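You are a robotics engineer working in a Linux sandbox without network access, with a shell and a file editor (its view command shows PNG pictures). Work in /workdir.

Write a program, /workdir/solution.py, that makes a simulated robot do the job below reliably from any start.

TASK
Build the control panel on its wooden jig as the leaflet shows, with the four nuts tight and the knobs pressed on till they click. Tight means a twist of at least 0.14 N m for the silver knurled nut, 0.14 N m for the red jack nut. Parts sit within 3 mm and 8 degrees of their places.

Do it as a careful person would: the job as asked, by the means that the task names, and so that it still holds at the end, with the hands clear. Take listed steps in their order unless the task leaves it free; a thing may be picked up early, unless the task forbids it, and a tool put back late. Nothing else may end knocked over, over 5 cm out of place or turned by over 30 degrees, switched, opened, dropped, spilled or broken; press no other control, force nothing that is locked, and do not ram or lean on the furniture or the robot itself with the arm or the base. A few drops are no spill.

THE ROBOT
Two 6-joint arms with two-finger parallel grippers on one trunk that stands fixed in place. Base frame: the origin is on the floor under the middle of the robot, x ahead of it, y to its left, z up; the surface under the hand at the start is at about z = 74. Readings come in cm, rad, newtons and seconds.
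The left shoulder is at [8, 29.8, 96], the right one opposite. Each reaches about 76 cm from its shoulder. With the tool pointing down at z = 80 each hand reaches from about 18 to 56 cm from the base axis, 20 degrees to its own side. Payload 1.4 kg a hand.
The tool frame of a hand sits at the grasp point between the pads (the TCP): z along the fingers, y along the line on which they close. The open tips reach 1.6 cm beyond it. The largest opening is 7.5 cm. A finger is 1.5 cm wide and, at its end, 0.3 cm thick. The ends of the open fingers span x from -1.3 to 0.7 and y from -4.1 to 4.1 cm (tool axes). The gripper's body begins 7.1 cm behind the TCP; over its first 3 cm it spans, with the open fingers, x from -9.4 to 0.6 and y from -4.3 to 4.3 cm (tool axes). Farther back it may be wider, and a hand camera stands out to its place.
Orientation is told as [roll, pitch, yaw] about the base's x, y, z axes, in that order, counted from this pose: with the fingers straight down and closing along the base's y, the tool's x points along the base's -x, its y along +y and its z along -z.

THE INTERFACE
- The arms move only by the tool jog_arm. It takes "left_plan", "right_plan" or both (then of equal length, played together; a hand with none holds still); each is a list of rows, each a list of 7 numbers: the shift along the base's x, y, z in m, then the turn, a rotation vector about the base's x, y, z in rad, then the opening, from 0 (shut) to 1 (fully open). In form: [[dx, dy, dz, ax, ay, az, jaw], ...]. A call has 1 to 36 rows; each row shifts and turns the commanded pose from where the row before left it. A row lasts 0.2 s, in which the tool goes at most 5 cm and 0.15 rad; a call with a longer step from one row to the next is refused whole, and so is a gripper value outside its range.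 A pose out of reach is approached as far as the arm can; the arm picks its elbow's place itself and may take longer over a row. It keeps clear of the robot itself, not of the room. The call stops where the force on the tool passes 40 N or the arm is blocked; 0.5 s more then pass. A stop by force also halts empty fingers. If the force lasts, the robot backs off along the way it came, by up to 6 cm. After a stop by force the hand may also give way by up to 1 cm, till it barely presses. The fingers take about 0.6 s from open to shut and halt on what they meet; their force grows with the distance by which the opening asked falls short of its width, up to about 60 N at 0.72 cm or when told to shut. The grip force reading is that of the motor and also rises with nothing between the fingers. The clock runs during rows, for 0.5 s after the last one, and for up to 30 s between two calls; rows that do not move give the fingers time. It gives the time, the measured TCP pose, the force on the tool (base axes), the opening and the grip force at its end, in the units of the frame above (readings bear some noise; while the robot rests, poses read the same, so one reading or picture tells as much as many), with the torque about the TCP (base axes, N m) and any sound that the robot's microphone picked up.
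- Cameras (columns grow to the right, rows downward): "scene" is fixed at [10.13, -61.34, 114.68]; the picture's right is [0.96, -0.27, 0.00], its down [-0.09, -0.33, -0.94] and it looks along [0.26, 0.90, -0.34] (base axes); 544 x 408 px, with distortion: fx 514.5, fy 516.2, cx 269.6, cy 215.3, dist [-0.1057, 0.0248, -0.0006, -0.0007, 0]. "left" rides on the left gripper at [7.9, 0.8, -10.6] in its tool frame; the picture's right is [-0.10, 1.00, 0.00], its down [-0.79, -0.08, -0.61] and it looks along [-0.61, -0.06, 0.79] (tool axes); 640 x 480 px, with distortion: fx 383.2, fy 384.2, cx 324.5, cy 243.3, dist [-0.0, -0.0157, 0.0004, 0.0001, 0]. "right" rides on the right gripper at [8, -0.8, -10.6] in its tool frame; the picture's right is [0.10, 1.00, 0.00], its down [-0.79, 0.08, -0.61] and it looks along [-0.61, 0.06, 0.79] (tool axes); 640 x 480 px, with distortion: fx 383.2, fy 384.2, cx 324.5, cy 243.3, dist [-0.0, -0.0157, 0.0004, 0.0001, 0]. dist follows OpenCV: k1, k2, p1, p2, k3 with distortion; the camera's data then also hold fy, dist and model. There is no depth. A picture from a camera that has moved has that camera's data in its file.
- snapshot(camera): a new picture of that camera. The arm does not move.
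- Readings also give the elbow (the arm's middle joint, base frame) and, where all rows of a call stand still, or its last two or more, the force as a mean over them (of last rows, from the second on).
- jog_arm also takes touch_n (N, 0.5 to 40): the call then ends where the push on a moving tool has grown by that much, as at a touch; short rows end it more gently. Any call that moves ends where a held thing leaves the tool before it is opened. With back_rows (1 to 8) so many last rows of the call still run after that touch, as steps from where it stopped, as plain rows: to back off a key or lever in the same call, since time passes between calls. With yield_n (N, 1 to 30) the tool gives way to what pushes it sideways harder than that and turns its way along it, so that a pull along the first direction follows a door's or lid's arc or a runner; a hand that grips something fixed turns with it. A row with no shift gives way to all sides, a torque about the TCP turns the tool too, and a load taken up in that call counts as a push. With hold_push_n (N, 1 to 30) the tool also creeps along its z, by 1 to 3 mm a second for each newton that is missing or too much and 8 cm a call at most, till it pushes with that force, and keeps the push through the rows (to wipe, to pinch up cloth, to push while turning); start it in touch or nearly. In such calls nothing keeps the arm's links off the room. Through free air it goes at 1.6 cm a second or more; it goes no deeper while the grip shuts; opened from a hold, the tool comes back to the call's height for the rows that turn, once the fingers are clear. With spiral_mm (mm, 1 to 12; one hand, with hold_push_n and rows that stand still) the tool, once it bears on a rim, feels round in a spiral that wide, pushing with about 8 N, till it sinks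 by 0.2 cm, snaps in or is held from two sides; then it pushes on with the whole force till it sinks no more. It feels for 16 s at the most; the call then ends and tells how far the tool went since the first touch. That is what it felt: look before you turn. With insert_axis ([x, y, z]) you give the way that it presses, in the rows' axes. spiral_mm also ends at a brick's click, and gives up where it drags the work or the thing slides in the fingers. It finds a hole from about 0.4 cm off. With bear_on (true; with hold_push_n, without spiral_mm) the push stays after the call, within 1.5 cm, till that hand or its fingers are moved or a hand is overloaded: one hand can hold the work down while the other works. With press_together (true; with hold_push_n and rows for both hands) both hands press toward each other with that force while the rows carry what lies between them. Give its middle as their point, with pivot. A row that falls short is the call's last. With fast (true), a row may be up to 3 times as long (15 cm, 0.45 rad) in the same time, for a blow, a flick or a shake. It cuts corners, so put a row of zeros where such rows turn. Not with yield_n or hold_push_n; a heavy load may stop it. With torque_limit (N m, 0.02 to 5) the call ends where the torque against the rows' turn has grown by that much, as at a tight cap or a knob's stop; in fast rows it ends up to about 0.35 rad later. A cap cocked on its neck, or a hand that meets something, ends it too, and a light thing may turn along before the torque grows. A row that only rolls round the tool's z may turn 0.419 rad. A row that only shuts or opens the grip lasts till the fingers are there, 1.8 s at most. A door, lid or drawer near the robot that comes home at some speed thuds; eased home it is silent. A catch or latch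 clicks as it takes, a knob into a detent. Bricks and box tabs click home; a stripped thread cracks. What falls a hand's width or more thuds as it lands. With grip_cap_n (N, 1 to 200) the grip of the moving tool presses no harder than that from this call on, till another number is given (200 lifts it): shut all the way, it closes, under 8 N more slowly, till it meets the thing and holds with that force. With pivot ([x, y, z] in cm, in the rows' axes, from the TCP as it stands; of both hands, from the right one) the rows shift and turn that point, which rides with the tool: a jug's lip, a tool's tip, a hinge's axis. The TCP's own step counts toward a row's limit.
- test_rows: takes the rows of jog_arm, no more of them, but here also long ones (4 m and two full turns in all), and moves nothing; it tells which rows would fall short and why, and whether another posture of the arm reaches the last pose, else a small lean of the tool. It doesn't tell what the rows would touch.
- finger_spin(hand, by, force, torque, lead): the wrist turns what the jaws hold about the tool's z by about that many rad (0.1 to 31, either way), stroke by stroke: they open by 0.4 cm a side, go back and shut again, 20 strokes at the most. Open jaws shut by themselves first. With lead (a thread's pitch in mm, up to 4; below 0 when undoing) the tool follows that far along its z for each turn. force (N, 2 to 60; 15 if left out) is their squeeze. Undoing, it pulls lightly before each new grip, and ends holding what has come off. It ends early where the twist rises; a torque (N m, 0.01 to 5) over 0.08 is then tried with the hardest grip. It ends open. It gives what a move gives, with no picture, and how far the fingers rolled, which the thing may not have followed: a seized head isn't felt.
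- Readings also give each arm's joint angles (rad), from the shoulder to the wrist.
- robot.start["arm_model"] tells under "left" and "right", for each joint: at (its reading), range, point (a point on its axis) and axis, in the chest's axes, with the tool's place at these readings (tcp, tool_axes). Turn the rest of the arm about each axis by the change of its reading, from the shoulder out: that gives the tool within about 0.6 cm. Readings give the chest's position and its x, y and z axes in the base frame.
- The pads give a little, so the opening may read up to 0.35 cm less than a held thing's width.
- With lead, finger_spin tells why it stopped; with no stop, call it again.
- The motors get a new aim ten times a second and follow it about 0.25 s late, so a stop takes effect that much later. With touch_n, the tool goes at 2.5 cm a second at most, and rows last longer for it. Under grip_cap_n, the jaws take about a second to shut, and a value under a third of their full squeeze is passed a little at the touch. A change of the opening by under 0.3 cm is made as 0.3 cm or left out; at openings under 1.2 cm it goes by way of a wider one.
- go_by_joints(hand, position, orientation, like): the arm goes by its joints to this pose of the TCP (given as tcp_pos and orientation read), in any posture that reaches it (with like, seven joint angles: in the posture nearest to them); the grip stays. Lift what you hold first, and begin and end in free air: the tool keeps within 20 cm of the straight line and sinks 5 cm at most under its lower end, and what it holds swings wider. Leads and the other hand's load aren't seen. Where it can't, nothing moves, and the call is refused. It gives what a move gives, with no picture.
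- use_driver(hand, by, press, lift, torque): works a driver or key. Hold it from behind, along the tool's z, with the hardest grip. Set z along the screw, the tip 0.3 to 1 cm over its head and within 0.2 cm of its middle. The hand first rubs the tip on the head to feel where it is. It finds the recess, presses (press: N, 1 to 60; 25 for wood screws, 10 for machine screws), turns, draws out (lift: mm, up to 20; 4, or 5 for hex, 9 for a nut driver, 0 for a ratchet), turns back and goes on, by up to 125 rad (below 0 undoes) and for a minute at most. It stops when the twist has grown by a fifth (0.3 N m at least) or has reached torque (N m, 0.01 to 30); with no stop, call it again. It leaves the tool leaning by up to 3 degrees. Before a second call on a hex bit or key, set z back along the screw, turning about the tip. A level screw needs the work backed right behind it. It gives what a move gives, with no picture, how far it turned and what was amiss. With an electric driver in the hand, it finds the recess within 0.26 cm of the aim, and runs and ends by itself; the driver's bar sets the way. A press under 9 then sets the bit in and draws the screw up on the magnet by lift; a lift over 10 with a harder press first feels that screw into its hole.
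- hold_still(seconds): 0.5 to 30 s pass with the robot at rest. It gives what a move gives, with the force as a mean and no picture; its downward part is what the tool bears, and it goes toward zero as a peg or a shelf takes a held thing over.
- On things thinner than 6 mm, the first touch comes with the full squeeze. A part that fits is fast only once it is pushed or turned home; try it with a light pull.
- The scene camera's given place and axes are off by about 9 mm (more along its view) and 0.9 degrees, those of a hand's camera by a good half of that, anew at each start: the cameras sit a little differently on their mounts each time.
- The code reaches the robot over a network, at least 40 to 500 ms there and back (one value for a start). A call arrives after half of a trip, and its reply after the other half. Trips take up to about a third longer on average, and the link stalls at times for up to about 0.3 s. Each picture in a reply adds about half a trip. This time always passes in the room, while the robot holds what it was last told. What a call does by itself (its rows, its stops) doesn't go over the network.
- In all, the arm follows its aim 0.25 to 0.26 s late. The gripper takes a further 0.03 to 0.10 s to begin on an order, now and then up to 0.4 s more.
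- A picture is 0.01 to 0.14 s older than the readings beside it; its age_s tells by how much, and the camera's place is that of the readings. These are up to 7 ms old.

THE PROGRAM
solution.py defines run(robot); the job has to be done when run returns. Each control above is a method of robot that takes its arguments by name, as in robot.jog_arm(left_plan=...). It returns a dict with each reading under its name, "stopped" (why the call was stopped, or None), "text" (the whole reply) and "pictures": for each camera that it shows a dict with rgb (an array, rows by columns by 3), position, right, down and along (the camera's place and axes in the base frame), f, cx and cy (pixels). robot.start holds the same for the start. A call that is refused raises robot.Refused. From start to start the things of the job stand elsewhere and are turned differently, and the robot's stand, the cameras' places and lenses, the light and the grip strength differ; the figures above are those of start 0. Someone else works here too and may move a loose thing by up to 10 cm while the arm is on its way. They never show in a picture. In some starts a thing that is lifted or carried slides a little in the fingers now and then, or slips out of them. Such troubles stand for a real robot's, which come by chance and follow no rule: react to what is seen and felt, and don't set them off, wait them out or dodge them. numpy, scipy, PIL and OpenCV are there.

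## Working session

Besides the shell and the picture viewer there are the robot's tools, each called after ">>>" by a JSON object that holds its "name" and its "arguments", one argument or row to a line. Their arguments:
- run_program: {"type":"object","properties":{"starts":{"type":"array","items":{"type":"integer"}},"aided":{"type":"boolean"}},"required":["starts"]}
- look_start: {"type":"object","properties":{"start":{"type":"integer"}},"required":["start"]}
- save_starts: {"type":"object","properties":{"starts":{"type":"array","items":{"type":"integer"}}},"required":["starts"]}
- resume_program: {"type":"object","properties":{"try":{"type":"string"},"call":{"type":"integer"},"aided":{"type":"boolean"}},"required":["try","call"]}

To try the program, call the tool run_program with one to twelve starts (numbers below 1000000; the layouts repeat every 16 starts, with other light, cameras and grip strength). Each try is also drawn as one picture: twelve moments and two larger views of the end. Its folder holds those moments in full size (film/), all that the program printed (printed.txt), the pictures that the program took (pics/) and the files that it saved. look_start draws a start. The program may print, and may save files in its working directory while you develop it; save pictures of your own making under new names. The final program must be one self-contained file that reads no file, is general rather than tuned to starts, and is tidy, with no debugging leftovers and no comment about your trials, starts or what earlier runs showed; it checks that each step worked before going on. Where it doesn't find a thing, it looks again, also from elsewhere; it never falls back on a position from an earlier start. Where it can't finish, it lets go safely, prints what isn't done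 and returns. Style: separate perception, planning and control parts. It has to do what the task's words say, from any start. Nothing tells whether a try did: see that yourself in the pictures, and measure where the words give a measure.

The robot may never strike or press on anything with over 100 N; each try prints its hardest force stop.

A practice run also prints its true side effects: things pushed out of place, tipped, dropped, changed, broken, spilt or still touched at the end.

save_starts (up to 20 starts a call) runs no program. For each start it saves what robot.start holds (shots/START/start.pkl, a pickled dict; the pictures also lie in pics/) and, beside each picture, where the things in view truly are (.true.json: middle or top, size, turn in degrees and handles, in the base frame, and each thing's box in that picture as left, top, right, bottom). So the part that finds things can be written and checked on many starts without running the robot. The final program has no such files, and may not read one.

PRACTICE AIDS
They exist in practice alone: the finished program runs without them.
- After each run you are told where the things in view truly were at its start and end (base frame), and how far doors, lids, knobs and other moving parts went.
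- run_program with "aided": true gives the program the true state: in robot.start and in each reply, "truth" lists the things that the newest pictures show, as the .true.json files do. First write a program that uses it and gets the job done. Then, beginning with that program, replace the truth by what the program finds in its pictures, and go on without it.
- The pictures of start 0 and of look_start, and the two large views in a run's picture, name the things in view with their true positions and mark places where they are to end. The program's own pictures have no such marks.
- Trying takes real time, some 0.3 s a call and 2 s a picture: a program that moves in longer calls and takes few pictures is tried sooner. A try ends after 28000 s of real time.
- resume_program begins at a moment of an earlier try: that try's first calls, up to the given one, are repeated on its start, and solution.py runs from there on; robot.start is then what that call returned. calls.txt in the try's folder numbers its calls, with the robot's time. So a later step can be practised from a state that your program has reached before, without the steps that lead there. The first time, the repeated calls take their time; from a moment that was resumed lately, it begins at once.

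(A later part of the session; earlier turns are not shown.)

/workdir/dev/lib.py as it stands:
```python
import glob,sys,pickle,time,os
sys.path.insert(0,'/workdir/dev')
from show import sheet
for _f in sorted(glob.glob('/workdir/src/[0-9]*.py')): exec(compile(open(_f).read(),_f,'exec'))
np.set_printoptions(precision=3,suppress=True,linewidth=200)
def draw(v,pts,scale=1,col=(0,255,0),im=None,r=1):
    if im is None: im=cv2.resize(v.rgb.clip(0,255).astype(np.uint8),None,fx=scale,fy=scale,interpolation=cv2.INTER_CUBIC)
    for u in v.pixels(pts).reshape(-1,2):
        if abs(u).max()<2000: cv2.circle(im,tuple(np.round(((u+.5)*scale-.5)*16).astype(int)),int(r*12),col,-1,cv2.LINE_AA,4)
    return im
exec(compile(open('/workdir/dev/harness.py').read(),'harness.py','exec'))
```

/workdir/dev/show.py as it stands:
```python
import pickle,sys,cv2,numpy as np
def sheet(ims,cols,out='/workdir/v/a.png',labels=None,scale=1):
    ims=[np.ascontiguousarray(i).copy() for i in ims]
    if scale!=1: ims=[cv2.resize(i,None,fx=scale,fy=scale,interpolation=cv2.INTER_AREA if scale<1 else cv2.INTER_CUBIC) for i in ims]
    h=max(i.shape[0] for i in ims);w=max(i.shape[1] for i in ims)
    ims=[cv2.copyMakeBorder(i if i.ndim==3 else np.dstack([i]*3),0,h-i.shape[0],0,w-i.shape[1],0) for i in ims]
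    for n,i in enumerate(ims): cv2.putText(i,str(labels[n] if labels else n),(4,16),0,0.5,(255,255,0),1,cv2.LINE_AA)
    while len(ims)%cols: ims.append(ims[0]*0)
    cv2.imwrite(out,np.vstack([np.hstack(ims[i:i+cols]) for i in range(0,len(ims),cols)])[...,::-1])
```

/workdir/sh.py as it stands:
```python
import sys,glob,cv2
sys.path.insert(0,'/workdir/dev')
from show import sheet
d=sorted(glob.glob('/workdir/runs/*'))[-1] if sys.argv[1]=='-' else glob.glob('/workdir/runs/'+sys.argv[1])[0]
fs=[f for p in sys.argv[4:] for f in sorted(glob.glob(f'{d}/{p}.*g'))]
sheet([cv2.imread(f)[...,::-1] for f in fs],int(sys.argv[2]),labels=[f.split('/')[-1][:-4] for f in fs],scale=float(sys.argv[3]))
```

>>> {"name": "run_program", "arguments": {
  "starts": [1,12],
  "aided": true
}}

```text
start 1: the program ran to its end; ended at 1448 s after 680 calls; force stops 0; side effects: cp knob0 is still touched; picture: runs/018_start1/film.png
truly, at the start (base frame, cm): large volume potentiometer middle [28.6, 19.2, 75.8], turned -40.0 degrees; large volume potentiometer middle [47.6, 23.7, 75.8], turned 153.0 degrees; blue tone potentiometer middle [45.4, 4.2, 75.8], turned 82.0 degrees; black jack socket middle [48.5, 17.4, 75.0], turned 115.0 degrees; tapered control panel middle [27.1, 2.8, 75.1], turned -91.0 degrees; silver knurled nut middle [38.4, -9.8, 74.4], turned -130.0 degrees; silver knurled nut middle [43.5, -10.1, 74.4], turned 166.0 degrees; silver knurled nut middle [49.4, -16.4, 74.4], turned 10.0 degrees; red jack nut middle [52.6, 2.4, 74.4], turned 45.0 degrees; black skirted knob middle [47.2, -2.0, 74.9], turned 159.0 degrees; black skirted knob middle [41.2, 22.4, 74.9], turned -114.0 degrees; black skirted knob middle [50.1, 10.8, 74.9], turned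 34.0 degrees; green pickup base middle [26.3, -40.5, 76.2], turned -90.0 degrees; grey bar magnet middle [27.5, -56.5, 74.4], turned -90.0 degrees; grey bar magnet middle [32.5, -56.5, 74.4], turned -90.0 degrees; steel pole piece middle [32.0, -27.0, 75.8], turned -90.0 degrees
truly, at the end (base frame, cm): large volume potentiometer middle [38.4, 11.6, 77.7], turned -92.0 degrees; large volume potentiometer middle [38.5, 7.2, 77.7], turned -92.0 degrees; blue tone potentiometer middle [38.5, 2.8, 77.7], turned -93.0 degrees; black jack socket middle [38.4, -1.6, 76.9], turned -93.0 degrees; tapered control panel middle [39.1, 4.9, 77.4], turned -90.0 degrees; silver knurled nut middle [39.0, 7.2, 77.9], turned 8.0 degrees; silver knurled nut middle [39.0, 11.6, 77.9], turned -150.0 degrees; silver knurled nut middle [39.1, 2.8, 77.9], turned 13.0 degrees; red jack nut middle [39.1, -1.6, 77.9], turned 32.0 degrees; black skirted knob middle [39.4, 7.5, 80.4], turned 170.0 degrees; black skirted knob middle [39.0, 11.6, 79.4], turned -135.0 degrees; black skirted knob middle [50.1, 10.8, 74.9], turned 34.0 degrees; short spreader middle [41.0, 50.8, 76.4], turned 0.0 degrees; leaflet middle [66.4, 5.0, 87.3], turned -90.0 degrees; steel pole piece middle [40.0, -23.0, 75.8], turned -90.0 degrees; steel pole piece middle [36.0, -23.0, 75.8], turned -90.0 degrees
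Trying again: the knob doesn't go in
FAILED knob on shaft 2 NotImplementedError()

start 12: the program ran to its end; ended at 1274 s after 627 calls; force stops 0; side effects: none; picture: runs/018_start12/film.png
truly, at the start (base frame, cm): large volume potentiometer middle [32.9, 25.6, 75.8], turned 37.0 degrees; large volume potentiometer middle [29.6, -7.9, 75.8], turned -144.0 degrees; blue tone potentiometer middle [52.8, 24.6, 75.8], turned -151.0 degrees; black jack socket middle [43.1, 28.9, 75.0], turned -117.0 degrees; tapered control panel middle [26.5, 11.6, 75.1], turned -93.0 degrees; silver knurled nut middle [46.8, 6.1, 74.4], turned 118.0 degrees; silver knurled nut middle [32.1, 11.9, 74.4], turned -133.0 degrees; silver knurled nut middle [40.6, -9.8, 74.4], turned -107.0 degrees; red jack nut middle [44.2, 17.4, 74.4], turned -18.0 degrees; black skirted knob middle [37.9, -5.1, 74.9], turned 154.0 degrees; black skirted knob middle [27.1, 27.7, 74.9], turned 20.0 degrees; steel pole piece middle [32.0, -18.0, 75.8], turned -90.0 degrees; steel pole piece middle [36.0, -18.0, 75.8], turned -90.0 degrees; steel pole piece middle [40.0, -18.0, 75.8], turned -90.0 degrees; steel pole piece middle [32.0, -22.0, 75.8], turned -90.0 degrees; steel pole piece middle [36.0, -22.0, 75.8], turned -90.0 degrees
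truly, at the end (base frame, cm): large volume potentiometer middle [38.4, 12.2, 77.7], turned -92.0 degrees; blue tone potentiometer middle [38.4, 7.8, 77.7], turned -92.0 degrees; black jack socket middle [38.4, 3.4, 76.9], turned -93.0 degrees; tapered control panel middle [39.0, 9.9, 77.4], turned -89.0 degrees; red jack nut middle [39.0, 3.3, 77.9], turned -37.0 degrees; black skirted knob middle [39.0, 7.8, 79.4], turned 164.0 degrees; black skirted knob middle [39.0, 12.2, 79.4], turned -86.0 degrees; black skirted knob middle [38.9, 16.6, 79.4], turned 51.0 degrees; green pickup base middle [26.3, -35.5, 76.2], turned -90.0 degrees; grey bar magnet middle [27.5, -51.5, 74.4], turned -90.0 degrees; grey bar magnet middle [32.5, -51.5, 74.4], turned -90.0 degrees; wound coil middle [39.0, -52.0, 74.7], turned -90.0 degrees; steel pole piece middle [32.0, -22.0, 75.8], turned -90.0 degrees; wound coil middle [45.0, -52.0, 74.7], turned -90.0 degrees; steel pole piece middle [36.0, -22.0, 75.8], turned -90.0 degrees; red pickup cover middle [49.0, -35.5, 75.4], turned -90.0 degrees
done 626
```

```bash
cd /workdir; grep -v "^\[[0-9]*\]   stroke 3.3" runs/018_start1/log.txt | cut -c1-130 | awk 'NR<=34 || /STEP/ {print; next} {a[NR]=$0} END{}' ; echo ...; grep -v "^\[[0-9]*\]   stroke 3.3" runs/018_start1/log.txt | cut -c1-130 | sed -n '/STEP 4/,/STEP 6/p;/STEP 9/,$p' | head -90
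```

```text
[54] STEP 0 cpu 3
[79] survey pla(-11.0 -2.2 -1.3) sil(5.4 -15.2 -2.5) sil(0.3 -14.8 -2.5) red(14.5 -2.7 -2.5) sil(11.4 -21.6 -2.5) kno(3.1 17.4 -2.
[79] pick volume potentiometer (-9.1 14.6 -2.5) left cost 0.7 yaw 10 tilt 0 out(0.0 0.0 4.5)
[81]  again 0.86 (-0.01 -0.01 -0.01) jig 1 err(0.0 -0.0 -0.0)0
[85]  down (0.04 -0.02 0.05) F(-1 1 0) M-0.02 o3.58
[86]  shut F(0 0 0) M0.02 o2.27
[88]  held 0.74/0.95 (-0.00 -0.00 -0.02)(-0 -0 -0) jig 1 (0.01 -0.00 -0.01) err(0.0 0.0 -0.1)-0 
[88]  held 0.74/0.95 (0.00 -0.01 -0.03)(-0 -0 -0) jig 1 (0.01 -0.00 -0.01) err(0.0 0.0 -0.1)-0 LOOSE
[91]  held 0.83/0.88 (0.01 -0.01 -0.01)(0 -0 -0) jig 1 (-0.07 -0.02 0.01) err(-0.0 -0.0 -0.0)-0 
[96]   load z-0.30 (0.02 -0.02 0.02)(0 -0 -0) F(0 -0 -1) M-0.02 o2.27
[96]   round 0.1
[98]   load z-0.70 (0.01 0.02 0.07)(0 0 -0) F(-1 0 3) M-0.01 o2.27
[101]  seated 0.86 (-0.00 0.02 0.00)(0 -0 -0) jig 1 err(0.0 0.0 0.0)1
[101] STEP 1 cpu 16
[101] pick volume potentiometer (9.3 18.2 -2.5) left cost 0.8 yaw -117 tilt 0 out(0.0 0.0 4.5)
[103]  again 0.82 (-0.01 0.01 0.03) jig 0 err(0.0 0.1 0.0)0
[105]  down (0.05 -0.08 0.01) F(2 -0 -1) M-0.03 o3.55
[106]  shut F(0 -0 0) M0.00 o2.27
[108]  held 0.77/0.90 (-0.04 -0.00 0.03)(0 1 0) jig 0 (0.00 0.00 0.00) err(0.0 0.0 0.0)0 
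[111]  held 0.77/0.86 (-0.02 -0.00 0.04)(-0 -0 -0) jig 1 (-0.03 0.01 0.03) err(0.0 -0.0 -0.0)-0 
[116]   load z-0.30 (0.05 0.05 0.14)(0 -0 0) F(-2 1 1) M0.02 o2.27
[116]   round 0.1
[118]   load z-0.70 (0.00 0.06 0.18)(-0 -0 -0) F(-0 -0 -1) M0.01 o2.27
[121]  seated 0.86 (0.01 0.03 0.01)(-0 -1 0) jig 1 err(0.0 -0.1 0.0)0
[121] STEP 2 cpu 18
[121] pick tone potentiometer (6.7 -0.7 -2.5) left cost 0.9 yaw 32 tilt 0 out(0.0 0.0 4.5)
[123]  again 0.85 (-0.02 -0.02 0.01) jig 1 err(-0.0 -0.0 0.0)-0
[127]  down (-0.11 0.03 0.03) F(1 -0 1) M0.00 o3.58
[128]  shut F(-0 0 0) M-0.03 o2.27
[130]  held 0.73/0.60 (-0.03 -0.00 0.02)(-0 0 -1) jig 1 (-0.02 0.05 0.01) err(0.1 0.0 -0.1)-1 
[130]  held 0.75/0.70 (-0.01 0.01 0.06)(-1 1 -1) jig 1 (-0.02 0.05 0.01) err(0.1 0.0 -0.0)-2 LOOSE
[134]  held 0.75/0.67 (0.02 0.03 0.02)(1 -1 18) jig 1 (-0.01 0.01 -0.01) err(-0.1 -0.0 -0.1)17 
[139]   load z-0.30 (0.04 -0.02 0.16)(0 -0 -0) F(-1 1 4) M0.02 o2.27
[139]   round 0.1
[159] STEP 3 cpu 22
[201] STEP 4 cpu 25
[225] STEP 5 cpu 27
[322] STEP 6 cpu 30
[426] STEP 7 cpu 34
[526] STEP 8 cpu 37
[602] STEP 9 cpu 39
[631] STEP 10 cpu 41
...
[201] STEP 4 cpu 25
[201] pick plate (-11.0 -2.2 -1.3) left cost 0.8 yaw -91 tilt 0 out(0.0 0.0 4.5)
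[203]  again 0.94 (-0.01 0.01 0.02) jig 1 err(-0.0 -0.0 0.0)0
[207]  down (0.02 0.02 0.10) F(-1 1 0) M0.02 o4.96
[208]  shut F(-0 0 0) M-0.01 o3.52
[210]  held 0.83/0.00 (-0.01 0.08 0.02)(0 0 -0) jig 1 (0.04 0.03 -0.01) err(-0.0 0.1 -0.0)0 
[213]  held 0.82/0.00 (0.01 0.01 0.03)(0 0 -0) jig 1 (-0.02 -0.01 -0.02) err(0.0 0.0 -0.1)0 
[218]   load z2.50 (0.06 -0.04 0.06)(0 0 0) F(1 -0 -1) M0.02 o3.52
[220]  held 0.82/0.00 (-0.01 0.00 0.01)(0 -1 -0) jig 1 (-0.03 -0.02 -0.02) err(-0.0 0.0 -0.1)-0 
[222]   load z0.92 (0.02 0.08 0.05)(0 -0 -0) F(-1 0 1) M0.01 o3.52
[225]  seated 0.95 (0.01 0.06 -0.00)(-0 0 -0) jig 1 err(0.0 -0.0 -0.0)-0
[225] STEP 5 cpu 27
[225] pick silver nut (5.4 -15.2 -2.5) right cost 1.2 yaw 20 tilt 20 out(0.0 0.0 4.5)
[228]  again 0.77 (-0.02 0.00 0.01) jig 1 err(-0.0 -0.1 0.0)
[231]  down (-0.06 -0.01 0.01) F(0 0 1) M0.00 o2.91
[232]  shut F(-0 -0 1) M0.05 o1.63
[234]  held 0.90/0.00 (-0.02 -0.00 -0.00)(-0 0 -0) jig 1 (-0.01 0.01 -0.01) err(0.0 0.0 -0.0) 
[237]  held 0.84/0.00 (-0.00 -0.02 0.00)(-0 0 -0) jig 1 (-0.01 -0.06 -0.00) err(0.0 -0.0 -0.0) 
[242]   load z2.30 (0.12 -0.05 0.15)(-0 -0 -0) F(-1 -1 -0) M0.00 o1.63
[244]  held 0.56/0.00 (0.00 0.01 -0.01)(-0 0 0) jig 1 (0.03 0.04 0.04) err(-0.0 0.1 -0.0) 
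[244]  held 0.56/0.00 (0.02 0.02 -0.02)(-0 0 0) jig 1 (0.03 0.04 0.04) err(-0.0 0.1 -0.1) LOOSE
[249]   load z1.40 (0.04 0.01 0.18)(0 -0 -0) F(-1 -1 2) M-0.03 o1.63
[250]   stroke 1.29/1.30 F(0 -1 2) M0.01 o1.63
[252] strokes ('left', np.float64(0.0), np.float64(3.3))
[258]  down (0.00 0.00 0.04) F(-0 -0 -0) M0.03 o2.78
[312] STOP stopped in row 6 (left hand): the torque grew by the amount asked; the commanded pose is now the measured one
[312]   stroke 0.58/3.32 F(1 0 2) M-0.01 o1.63
[317] STOP stopped in row 3 (left hand): the torque grew by the amount asked; the commanded pose is now the measured one
[317]   stroke 0.04/1.20 F(1 0 2) M-0.01 o1.63
[322]  seated 0.80 (-0.01 -0.09 0.14)(0 1 0) jig 1 err(-0.0 -0.1 0.1)
[322] STEP 6 cpu 30
[602] STEP 9 cpu 39
[602] pick knob (3.1 17.4 -2.5) left cost 0.7 yaw -20 tilt 0 out(0.0 0.0 4.5)
[605]  again 0.82 (-0.01 -0.00 0.02) jig 1 err(0.0 -0.0 0.1)
[609]  down (-0.01 -0.02 -0.17) F(0 0 0) M-0.01 o3.01
[612]  held 0.96/0.00 (-0.11 0.04 -0.00)(0 0 0) jig 1 (-0.03 -0.02 0.01) err(-0.1 0.0 0.1) 
[615]  held 0.91/0.00 (0.01 0.00 -0.00)(-0 -0 0) jig 1 (-0.03 -0.01 0.01) err(-0.1 0.1 0.0) 
[620]   load z2.30 (0.01 0.02 0.59)(-0 -0 -0) F(2 -2 12) M0.04 o1.89
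[621]   load z2.70 (0.01 -0.03 0.27)(-0 -0 -0) F(2 -0 6) M-0.01 o1.89
[621]   round 0.15
[623]   load z2.30 (-0.05 0.01 0.15)(-0 0 -0) F(0 0 1) M-0.01 o1.89
[624]   load z1.65 (-0.04 0.01 0.38)(-0 0 -0) F(-1 1 6) M-0.03 o1.89
[625]   load z1.40 (-0.06 0.05 0.60)(0 0 -0) F(-1 -0 10) M-0.01 o1.89
[626]   load z1.15 (-0.08 0.06 0.80)(0 0 -0) F(0 0 14) M-0.03 o1.89
[627] TEXT heard: snap
[627]   load z0.90 (-0.10 0.03 0.92)(-0 0 -0) F(1 0 16) M0.01 o1.89
[628]   load z1.95 (-0.03 0.02 0.12)(-0 0 -0) F(0 -1 -2) M-0.03 o1.89
[631]  seated 0.83 (-0.04 -0.05 0.07)(0 -1 0) jig 1 err(-0.1 -0.0 0.1)
[631] STEP 10 cpu 41
[631] pick knob (9.1 -7.1 -2.5) right cost 1.0 yaw 20 tilt 15 out(0.0 0.0 4.5)
[634]  again 0.83 (-0.01 -0.02 0.02) jig 0 err(0.0 -0.1 0.1)
[638]  down (-0.00 -0.02 -0.01) F(-1 0 0) M-0.05 o3.10
[641]  held 0.79/0.00 (0.12 0.05 0.01)(1 -3 -0) jig 0 (0.00 0.00 0.00) err(0.2 0.0 -0.0) 
[644]  held 0.76/0.00 (0.01 0.01 0.02)(1 -1 -0) jig 1 (-0.04 -0.03 -0.04) err(0.2 0.1 0.0) 
[649]   load z2.30 (-0.01 -0.07 0.54)(-0 0 0) F(2 1 9) M0.01 o1.89
[650]   load z2.70 (-0.01 -0.10 0.22)(-0 0 0) F(-0 -0 5) M0.01 o1.89
[650]   round 0.15
[652]   load z2.30 (-0.06 -0.04 0.56)(0 0 -0) F(2 1 9) M-0.03 o1.89
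[653]   load z2.70 (-0.05 -0.04 0.22)(0 0 -0) F(-2 -2 3) M0.03 o1.89
[653]   round 0.3
[655]   load z2.30 (-0.03 -0.03 0.51)(0 0 -0) F(0 1 9) M-0.01 o1.89
[657]  held 0.73/0.00 (0.00 0.01 0.01)(0 -0 -0) jig 1 (-0.01 -0.03 -0.02) err(0.1 0.1 0.0) 
[657]  held 0.78/0.00 (-0.42 -0.17 0.34)(-1 2 0) jig 1 (-0.01 -0.03 -0.02) err(-0.3 -0.2 0.4) LOOSE
[662]   load z2.30 (0.00 0.03 0.75)(0 -0 0) F(1 0 14) M-0.02 o1.89
[663]   load z2.70 (0.03 0.04 0.43)(0 -0 0) F(-2 -3 5) M0.03 o1.89
[663]   round 0.15
[665]   load z2.30 (0.02 0.07 0.77)(0 -0 0) F(2 1 12) M-0.02 o1.89
[666]   load z2.70 (0.05 0.05 0.45)(0 -0 -0) F(2 2 8) M0.03 o1.89
[666]   round 0.3
[668]   load z2.30 (0.07 0.01 0.76)(0 -0 0) F(0 -0 11) M-0.01 o1.89
[670]  held 0.80/0.00 (-0.03 -0.02 0.03)(-0 0 0) jig 1 (-0.02 0.01 0.04) err(-0.3 -0.2 0.4) 
[674]   load z2.30 (-0.04 -0.03 0.85)(0 -0 0) F(0 -0 14) M-0.02 o1.89
[675]   load z2.70 (-0.04 -0.01 0.54)(0 -0 0) F(-1 -2 7) M-0.03 o1.89
[675]   round 0.15
[677]   load z2.30 (-0.05 0.01 0.81)(0 -0 -0) F(-2 -2 12) M0.00 o1.89
[678]   load z2.70 (-0.01 -0.01 0.50)(0 -0 -0) F(-2 -3 8) M-0.02 o1.89
[678]   round 0.3
[680]   load z2.30 (0.05 0.04 0.80)(0 -0 -0) F(-0 0 14) M-0.02 o1.89
[680] MISHAP the knob doesn't go in
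[680] Traceback (most recent call last):
  File "/workdir/src/90_job.py", line 156, in persist
    return step()
  File "/workdir/src/90_job.py", line 132, in press_knob
    self.work_in(goal, SHAFT_TOP - KNOB_SEAT, (0, 0.15, 0.3))
    ~~~~~~~~~~~~^^^^^^^^^^^^^^^^^^^^^^^^^^^^^^^^^^^^^^^^^^^^^
  File "/workdir/src/90_job.py", line 46, in work_in
    raise Mishap(f"the {self.load.kind.name} doesn't go in")
lib.Mishap: the knob doesn't go in

During handling of the above exception, another exception occurred:
```

View /workdir/runs/018_start12/film.png

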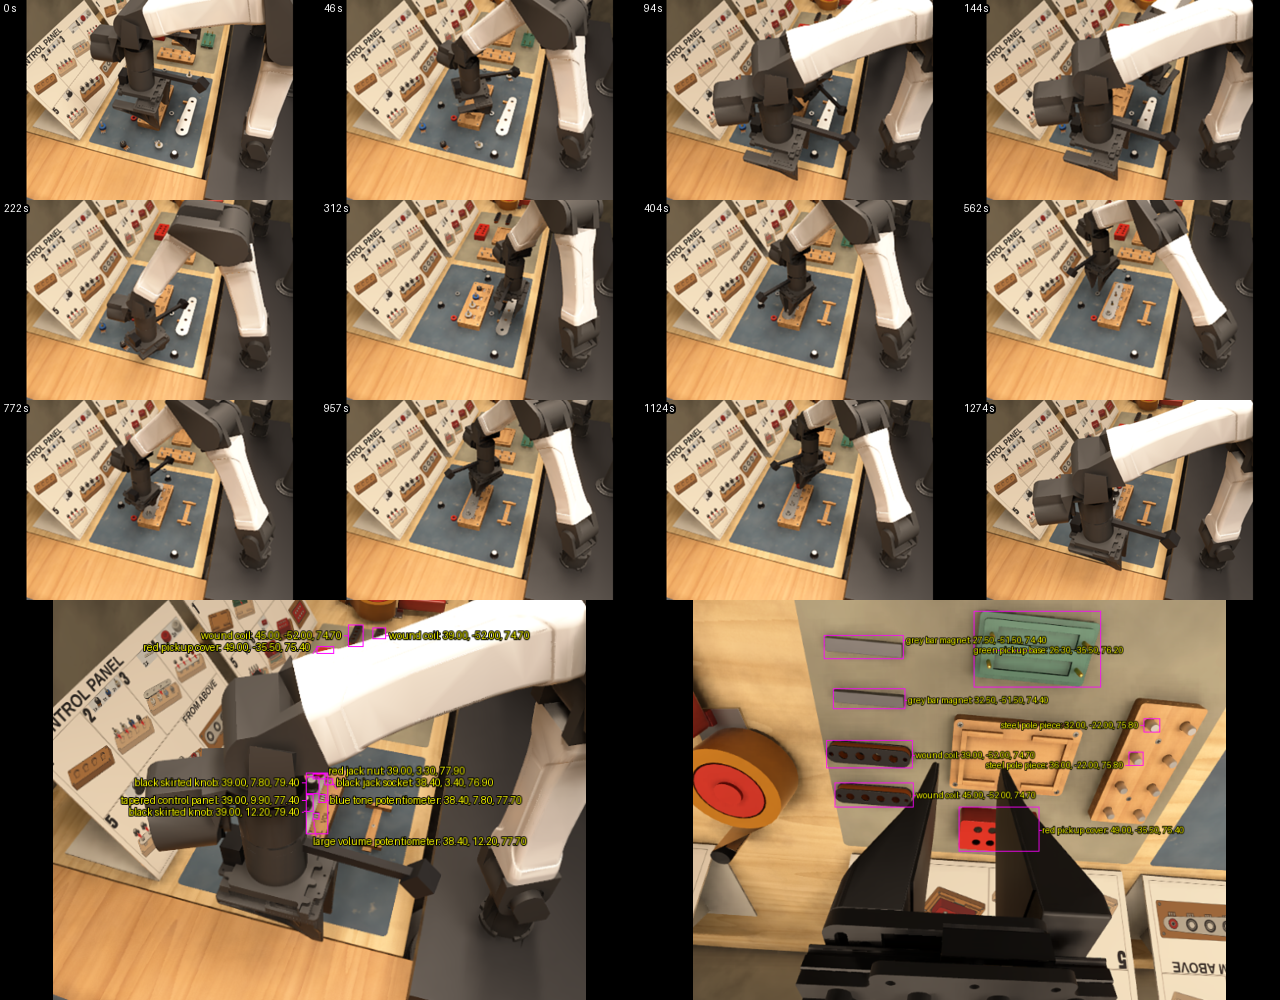

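```bash
cd /workdir; python sh.py 018_start1 3 0.7 '0130h' '0134h' '0612h' '0634a' '0641h' '0657h'; sed -n '/STEP 2/,/STEP 4/p' runs/018_start1/log.txt | grep -E "held|seated|load" | cut -c1-110 | tail -24
```

```text
[142]   load z-0.30 (0.09 0.05 0.14)(0 -0 -0) F(-1 0 1) M0.03 o2.27
[144]   load z-0.70 (0.10 0.10 0.43)(0 -0 -0) F(-2 0 9) M-0.04 o2.27
[145]   load z-0.30 (0.10 0.06 0.15)(0 -0 -0) F(-0 1 2) M-0.02 o2.27
[147]   load z-0.70 (0.12 0.08 0.46)(0 -0 -0) F(-1 -1 7) M-0.03 o2.27
[149]  held 0.81/0.70 (-0.01 -0.00 -0.00)(0 0 -17) jig 1 (-0.06 -0.08 -0.06) err(-0.0 0.0 -0.0)-0 
[154]   load z-0.30 (-0.02 -0.04 0.05)(0 0 0) F(-1 1 2) M-0.04 o2.27
[156]   load z-0.70 (-0.00 -0.03 0.07)(0 -0 -0) F(1 -0 0) M0.04 o2.27
[159]  seated 0.86 (-0.03 -0.01 0.09)(1 -0 -0) jig 1 err(0.1 -0.0 0.1)-0
[169]  held 0.79/0.70 (-0.09 -0.07 0.01)(-0 0 -0) jig 0 (0.00 0.00 0.00) err(0.1 0.1 0.0)-0 
[173]  held 0.72/0.80 (0.02 0.02 0.02)(0 -0 1) jig 1 (0.00 0.02 0.00) err(-0.1 -0.0 -0.0)-0 
[173]  held 0.74/0.57 (0.05 0.04 0.03)(1 -1 -10) jig 1 (0.00 0.02 0.00) err(-0.0 0.0 -0.0)-11 LOOSE
[178]   load z-0.30 (0.06 -0.05 0.16)(-0 -0 0) F(-2 2 2) M-0.02 o1.86
[180]   load z-0.70 (0.06 0.02 0.36)(-0 -0 -0) F(1 -0 5) M-0.04 o1.86
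[181]   load z-0.30 (0.08 0.05 0.06)(0 -0 -0) F(-0 0 1) M0.00 o1.86
[183]   load z-0.70 (-0.07 0.06 0.37)(-0 0 -0) F(0 0 4) M0.00 o1.86
[184]   load z-0.30 (-0.05 0.06 0.13)(-0 0 -0) F(-1 0 -0) M-0.01 o1.86
[186]   load z-0.70 (0.11 0.03 0.37)(0 0 0) F(-1 1 4) M0.00 o1.86
[188]  held 0.51/0.71 (-0.04 -0.02 0.01)(-0 -0 3) jig 1 (0.01 0.02 -0.06) err(-0.1 -0.1 -0.1)-9 
[188]  held 0.58/0.44 (0.05 0.05 0.00)(-1 1 17) jig 1 (0.01 0.02 -0.06) err(-0.0 0.0 -0.1)5 LOOSE
[193]   load z-0.30 (0.03 -0.06 0.17)(-0 -0 -0) F(-1 0 0) M-0.03 o1.86
[195]   load z-0.70 (0.10 -0.09 0.47)(0 -0 -0) F(-0 -1 6) M0.00 o1.86
[196]   load z-0.30 (0.11 -0.09 0.17)(-0 -0 -0) F(2 -2 2) M0.03 o1.86
[198]   load z-0.70 (0.07 0.06 0.30)(0 -0 -0) F(-1 1 3) M0.04 o1.86
[201]  seated 0.76 (0.03 0.03 0.14)(-0 -0 0) jig 1 err(0.0 0.0 0.2)0
```

View /workdir/v/a.png

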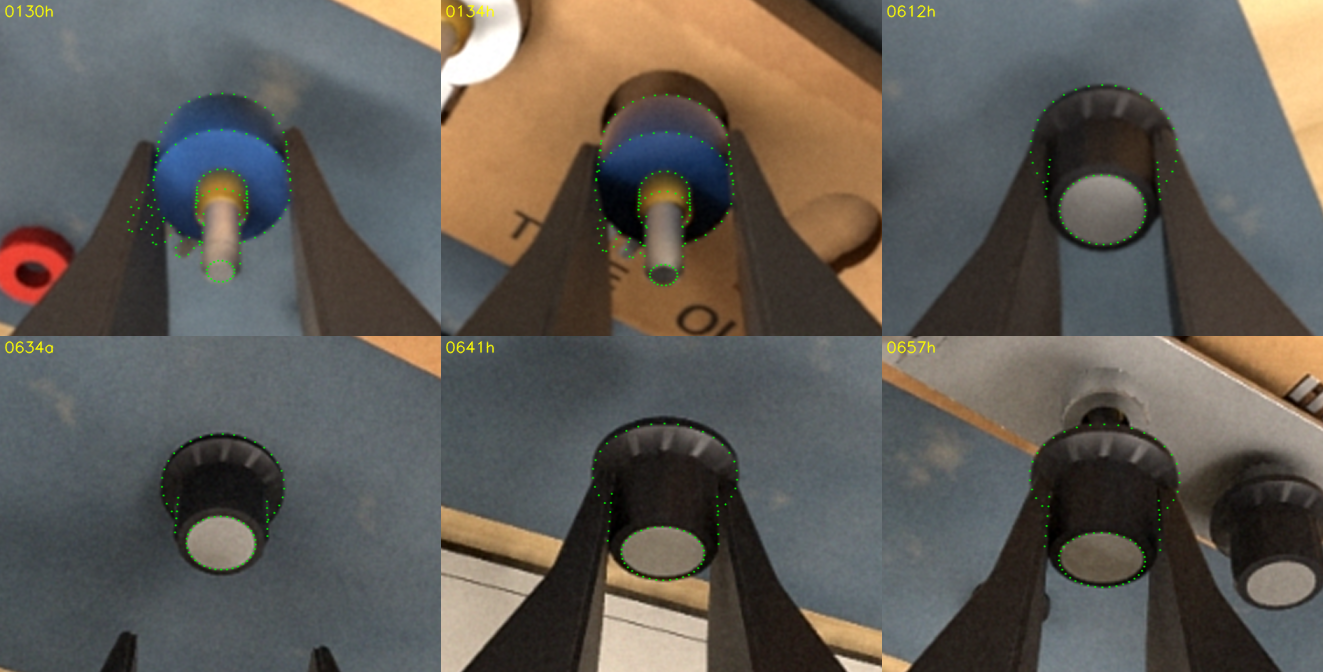

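```bash
cd /workdir; ls runs/018_start1/pics | grep -E "^(64|65|63|61)" | grep png; python - <<'E'
import sys;sys.path.insert(0,'dev')
from lib import *
ims=[]
for n,c in(('641_right',(318,185)),('644_right',(318,185)),('612_left',(320,185))):
    f=glob.glob(f'runs/018_start1/pics/*{n[-5:]}*.png');f=min(f,key=lambda x:abs(int(os.path.basename(x).split('_')[0])-int(n[:3])))
    im=cv2.imread(f)[c[1]-55:c[1]+55,c[0]-45:c[0]+45].astype(float)
    ims.append(cv2.resize((255*(im/160).clip(0,1)**.55).astype(np.uint8),None,fx=5,fy=5,interpolation=cv2.INTER_CUBIC))
cv2.imwrite('v/a.png',np.hstack(ims))
E
```

```text
656_right.png
659_left.png
```

View /workdir/v/a.png

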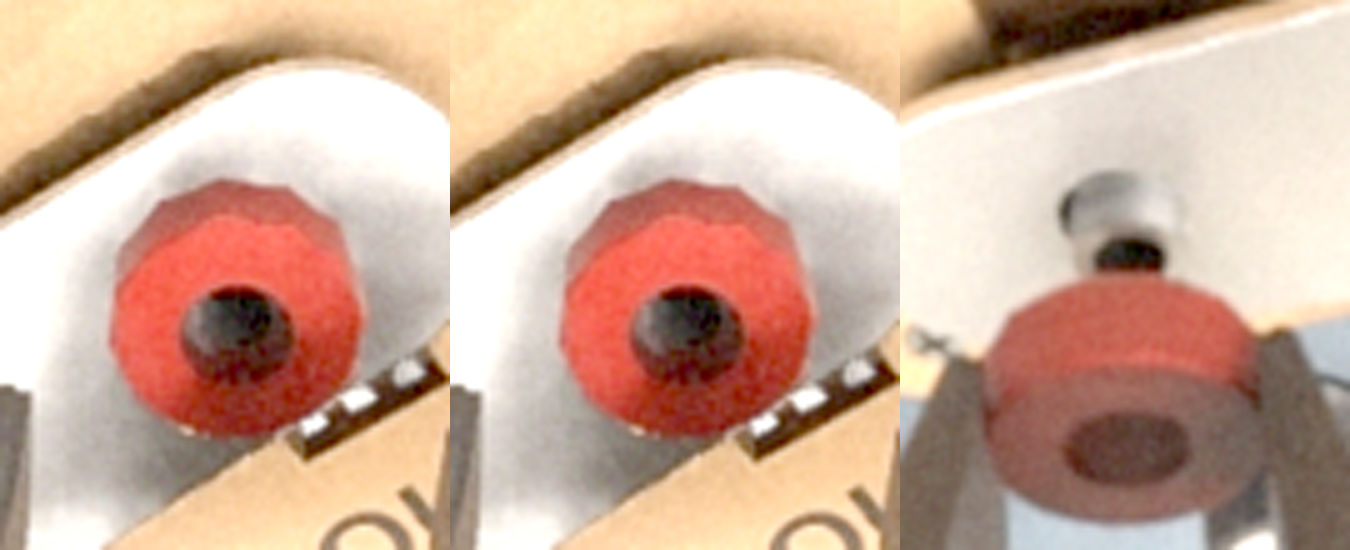

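```bash
cd /workdir; python - <<'E'
import sys;sys.path.insert(0,'dev')
from lib import *
ims=[]
fs=sorted(glob.glob('runs/018_start1/pics/*.png'),key=lambda x:int(os.path.basename(x).split('_')[0]));print(fs[-9:])
for f,c in((fs[-4],(322,190)),(fs[-3],(322,190)),(fs[-5],(322,140))):
    im=cv2.imread(f)[c[1]-55:c[1]+55,c[0]-45:c[0]+45].astype(float)
    ims.append(cv2.resize((255*(im/160).clip(0,1)**.55).astype(np.uint8),None,fx=5,fy=5,interpolation=cv2.INTER_CUBIC))
cv2.imwrite('v/a.png',np.hstack(ims))
E
```

```text
['runs/018_start1/pics/659_left.png', 'runs/018_start1/pics/666_left.png', 'runs/018_start1/pics/669_left.png', 'runs/018_start1/pics/685_left.png', 'runs/018_start1/pics/688_right.png', 'runs/018_start1/pics/695_right.png', 'runs/018_start1/pics/699_right.png', 'runs/018_start1/pics/712_right.png', 'runs/018_start1/pics/725_right.png']
```

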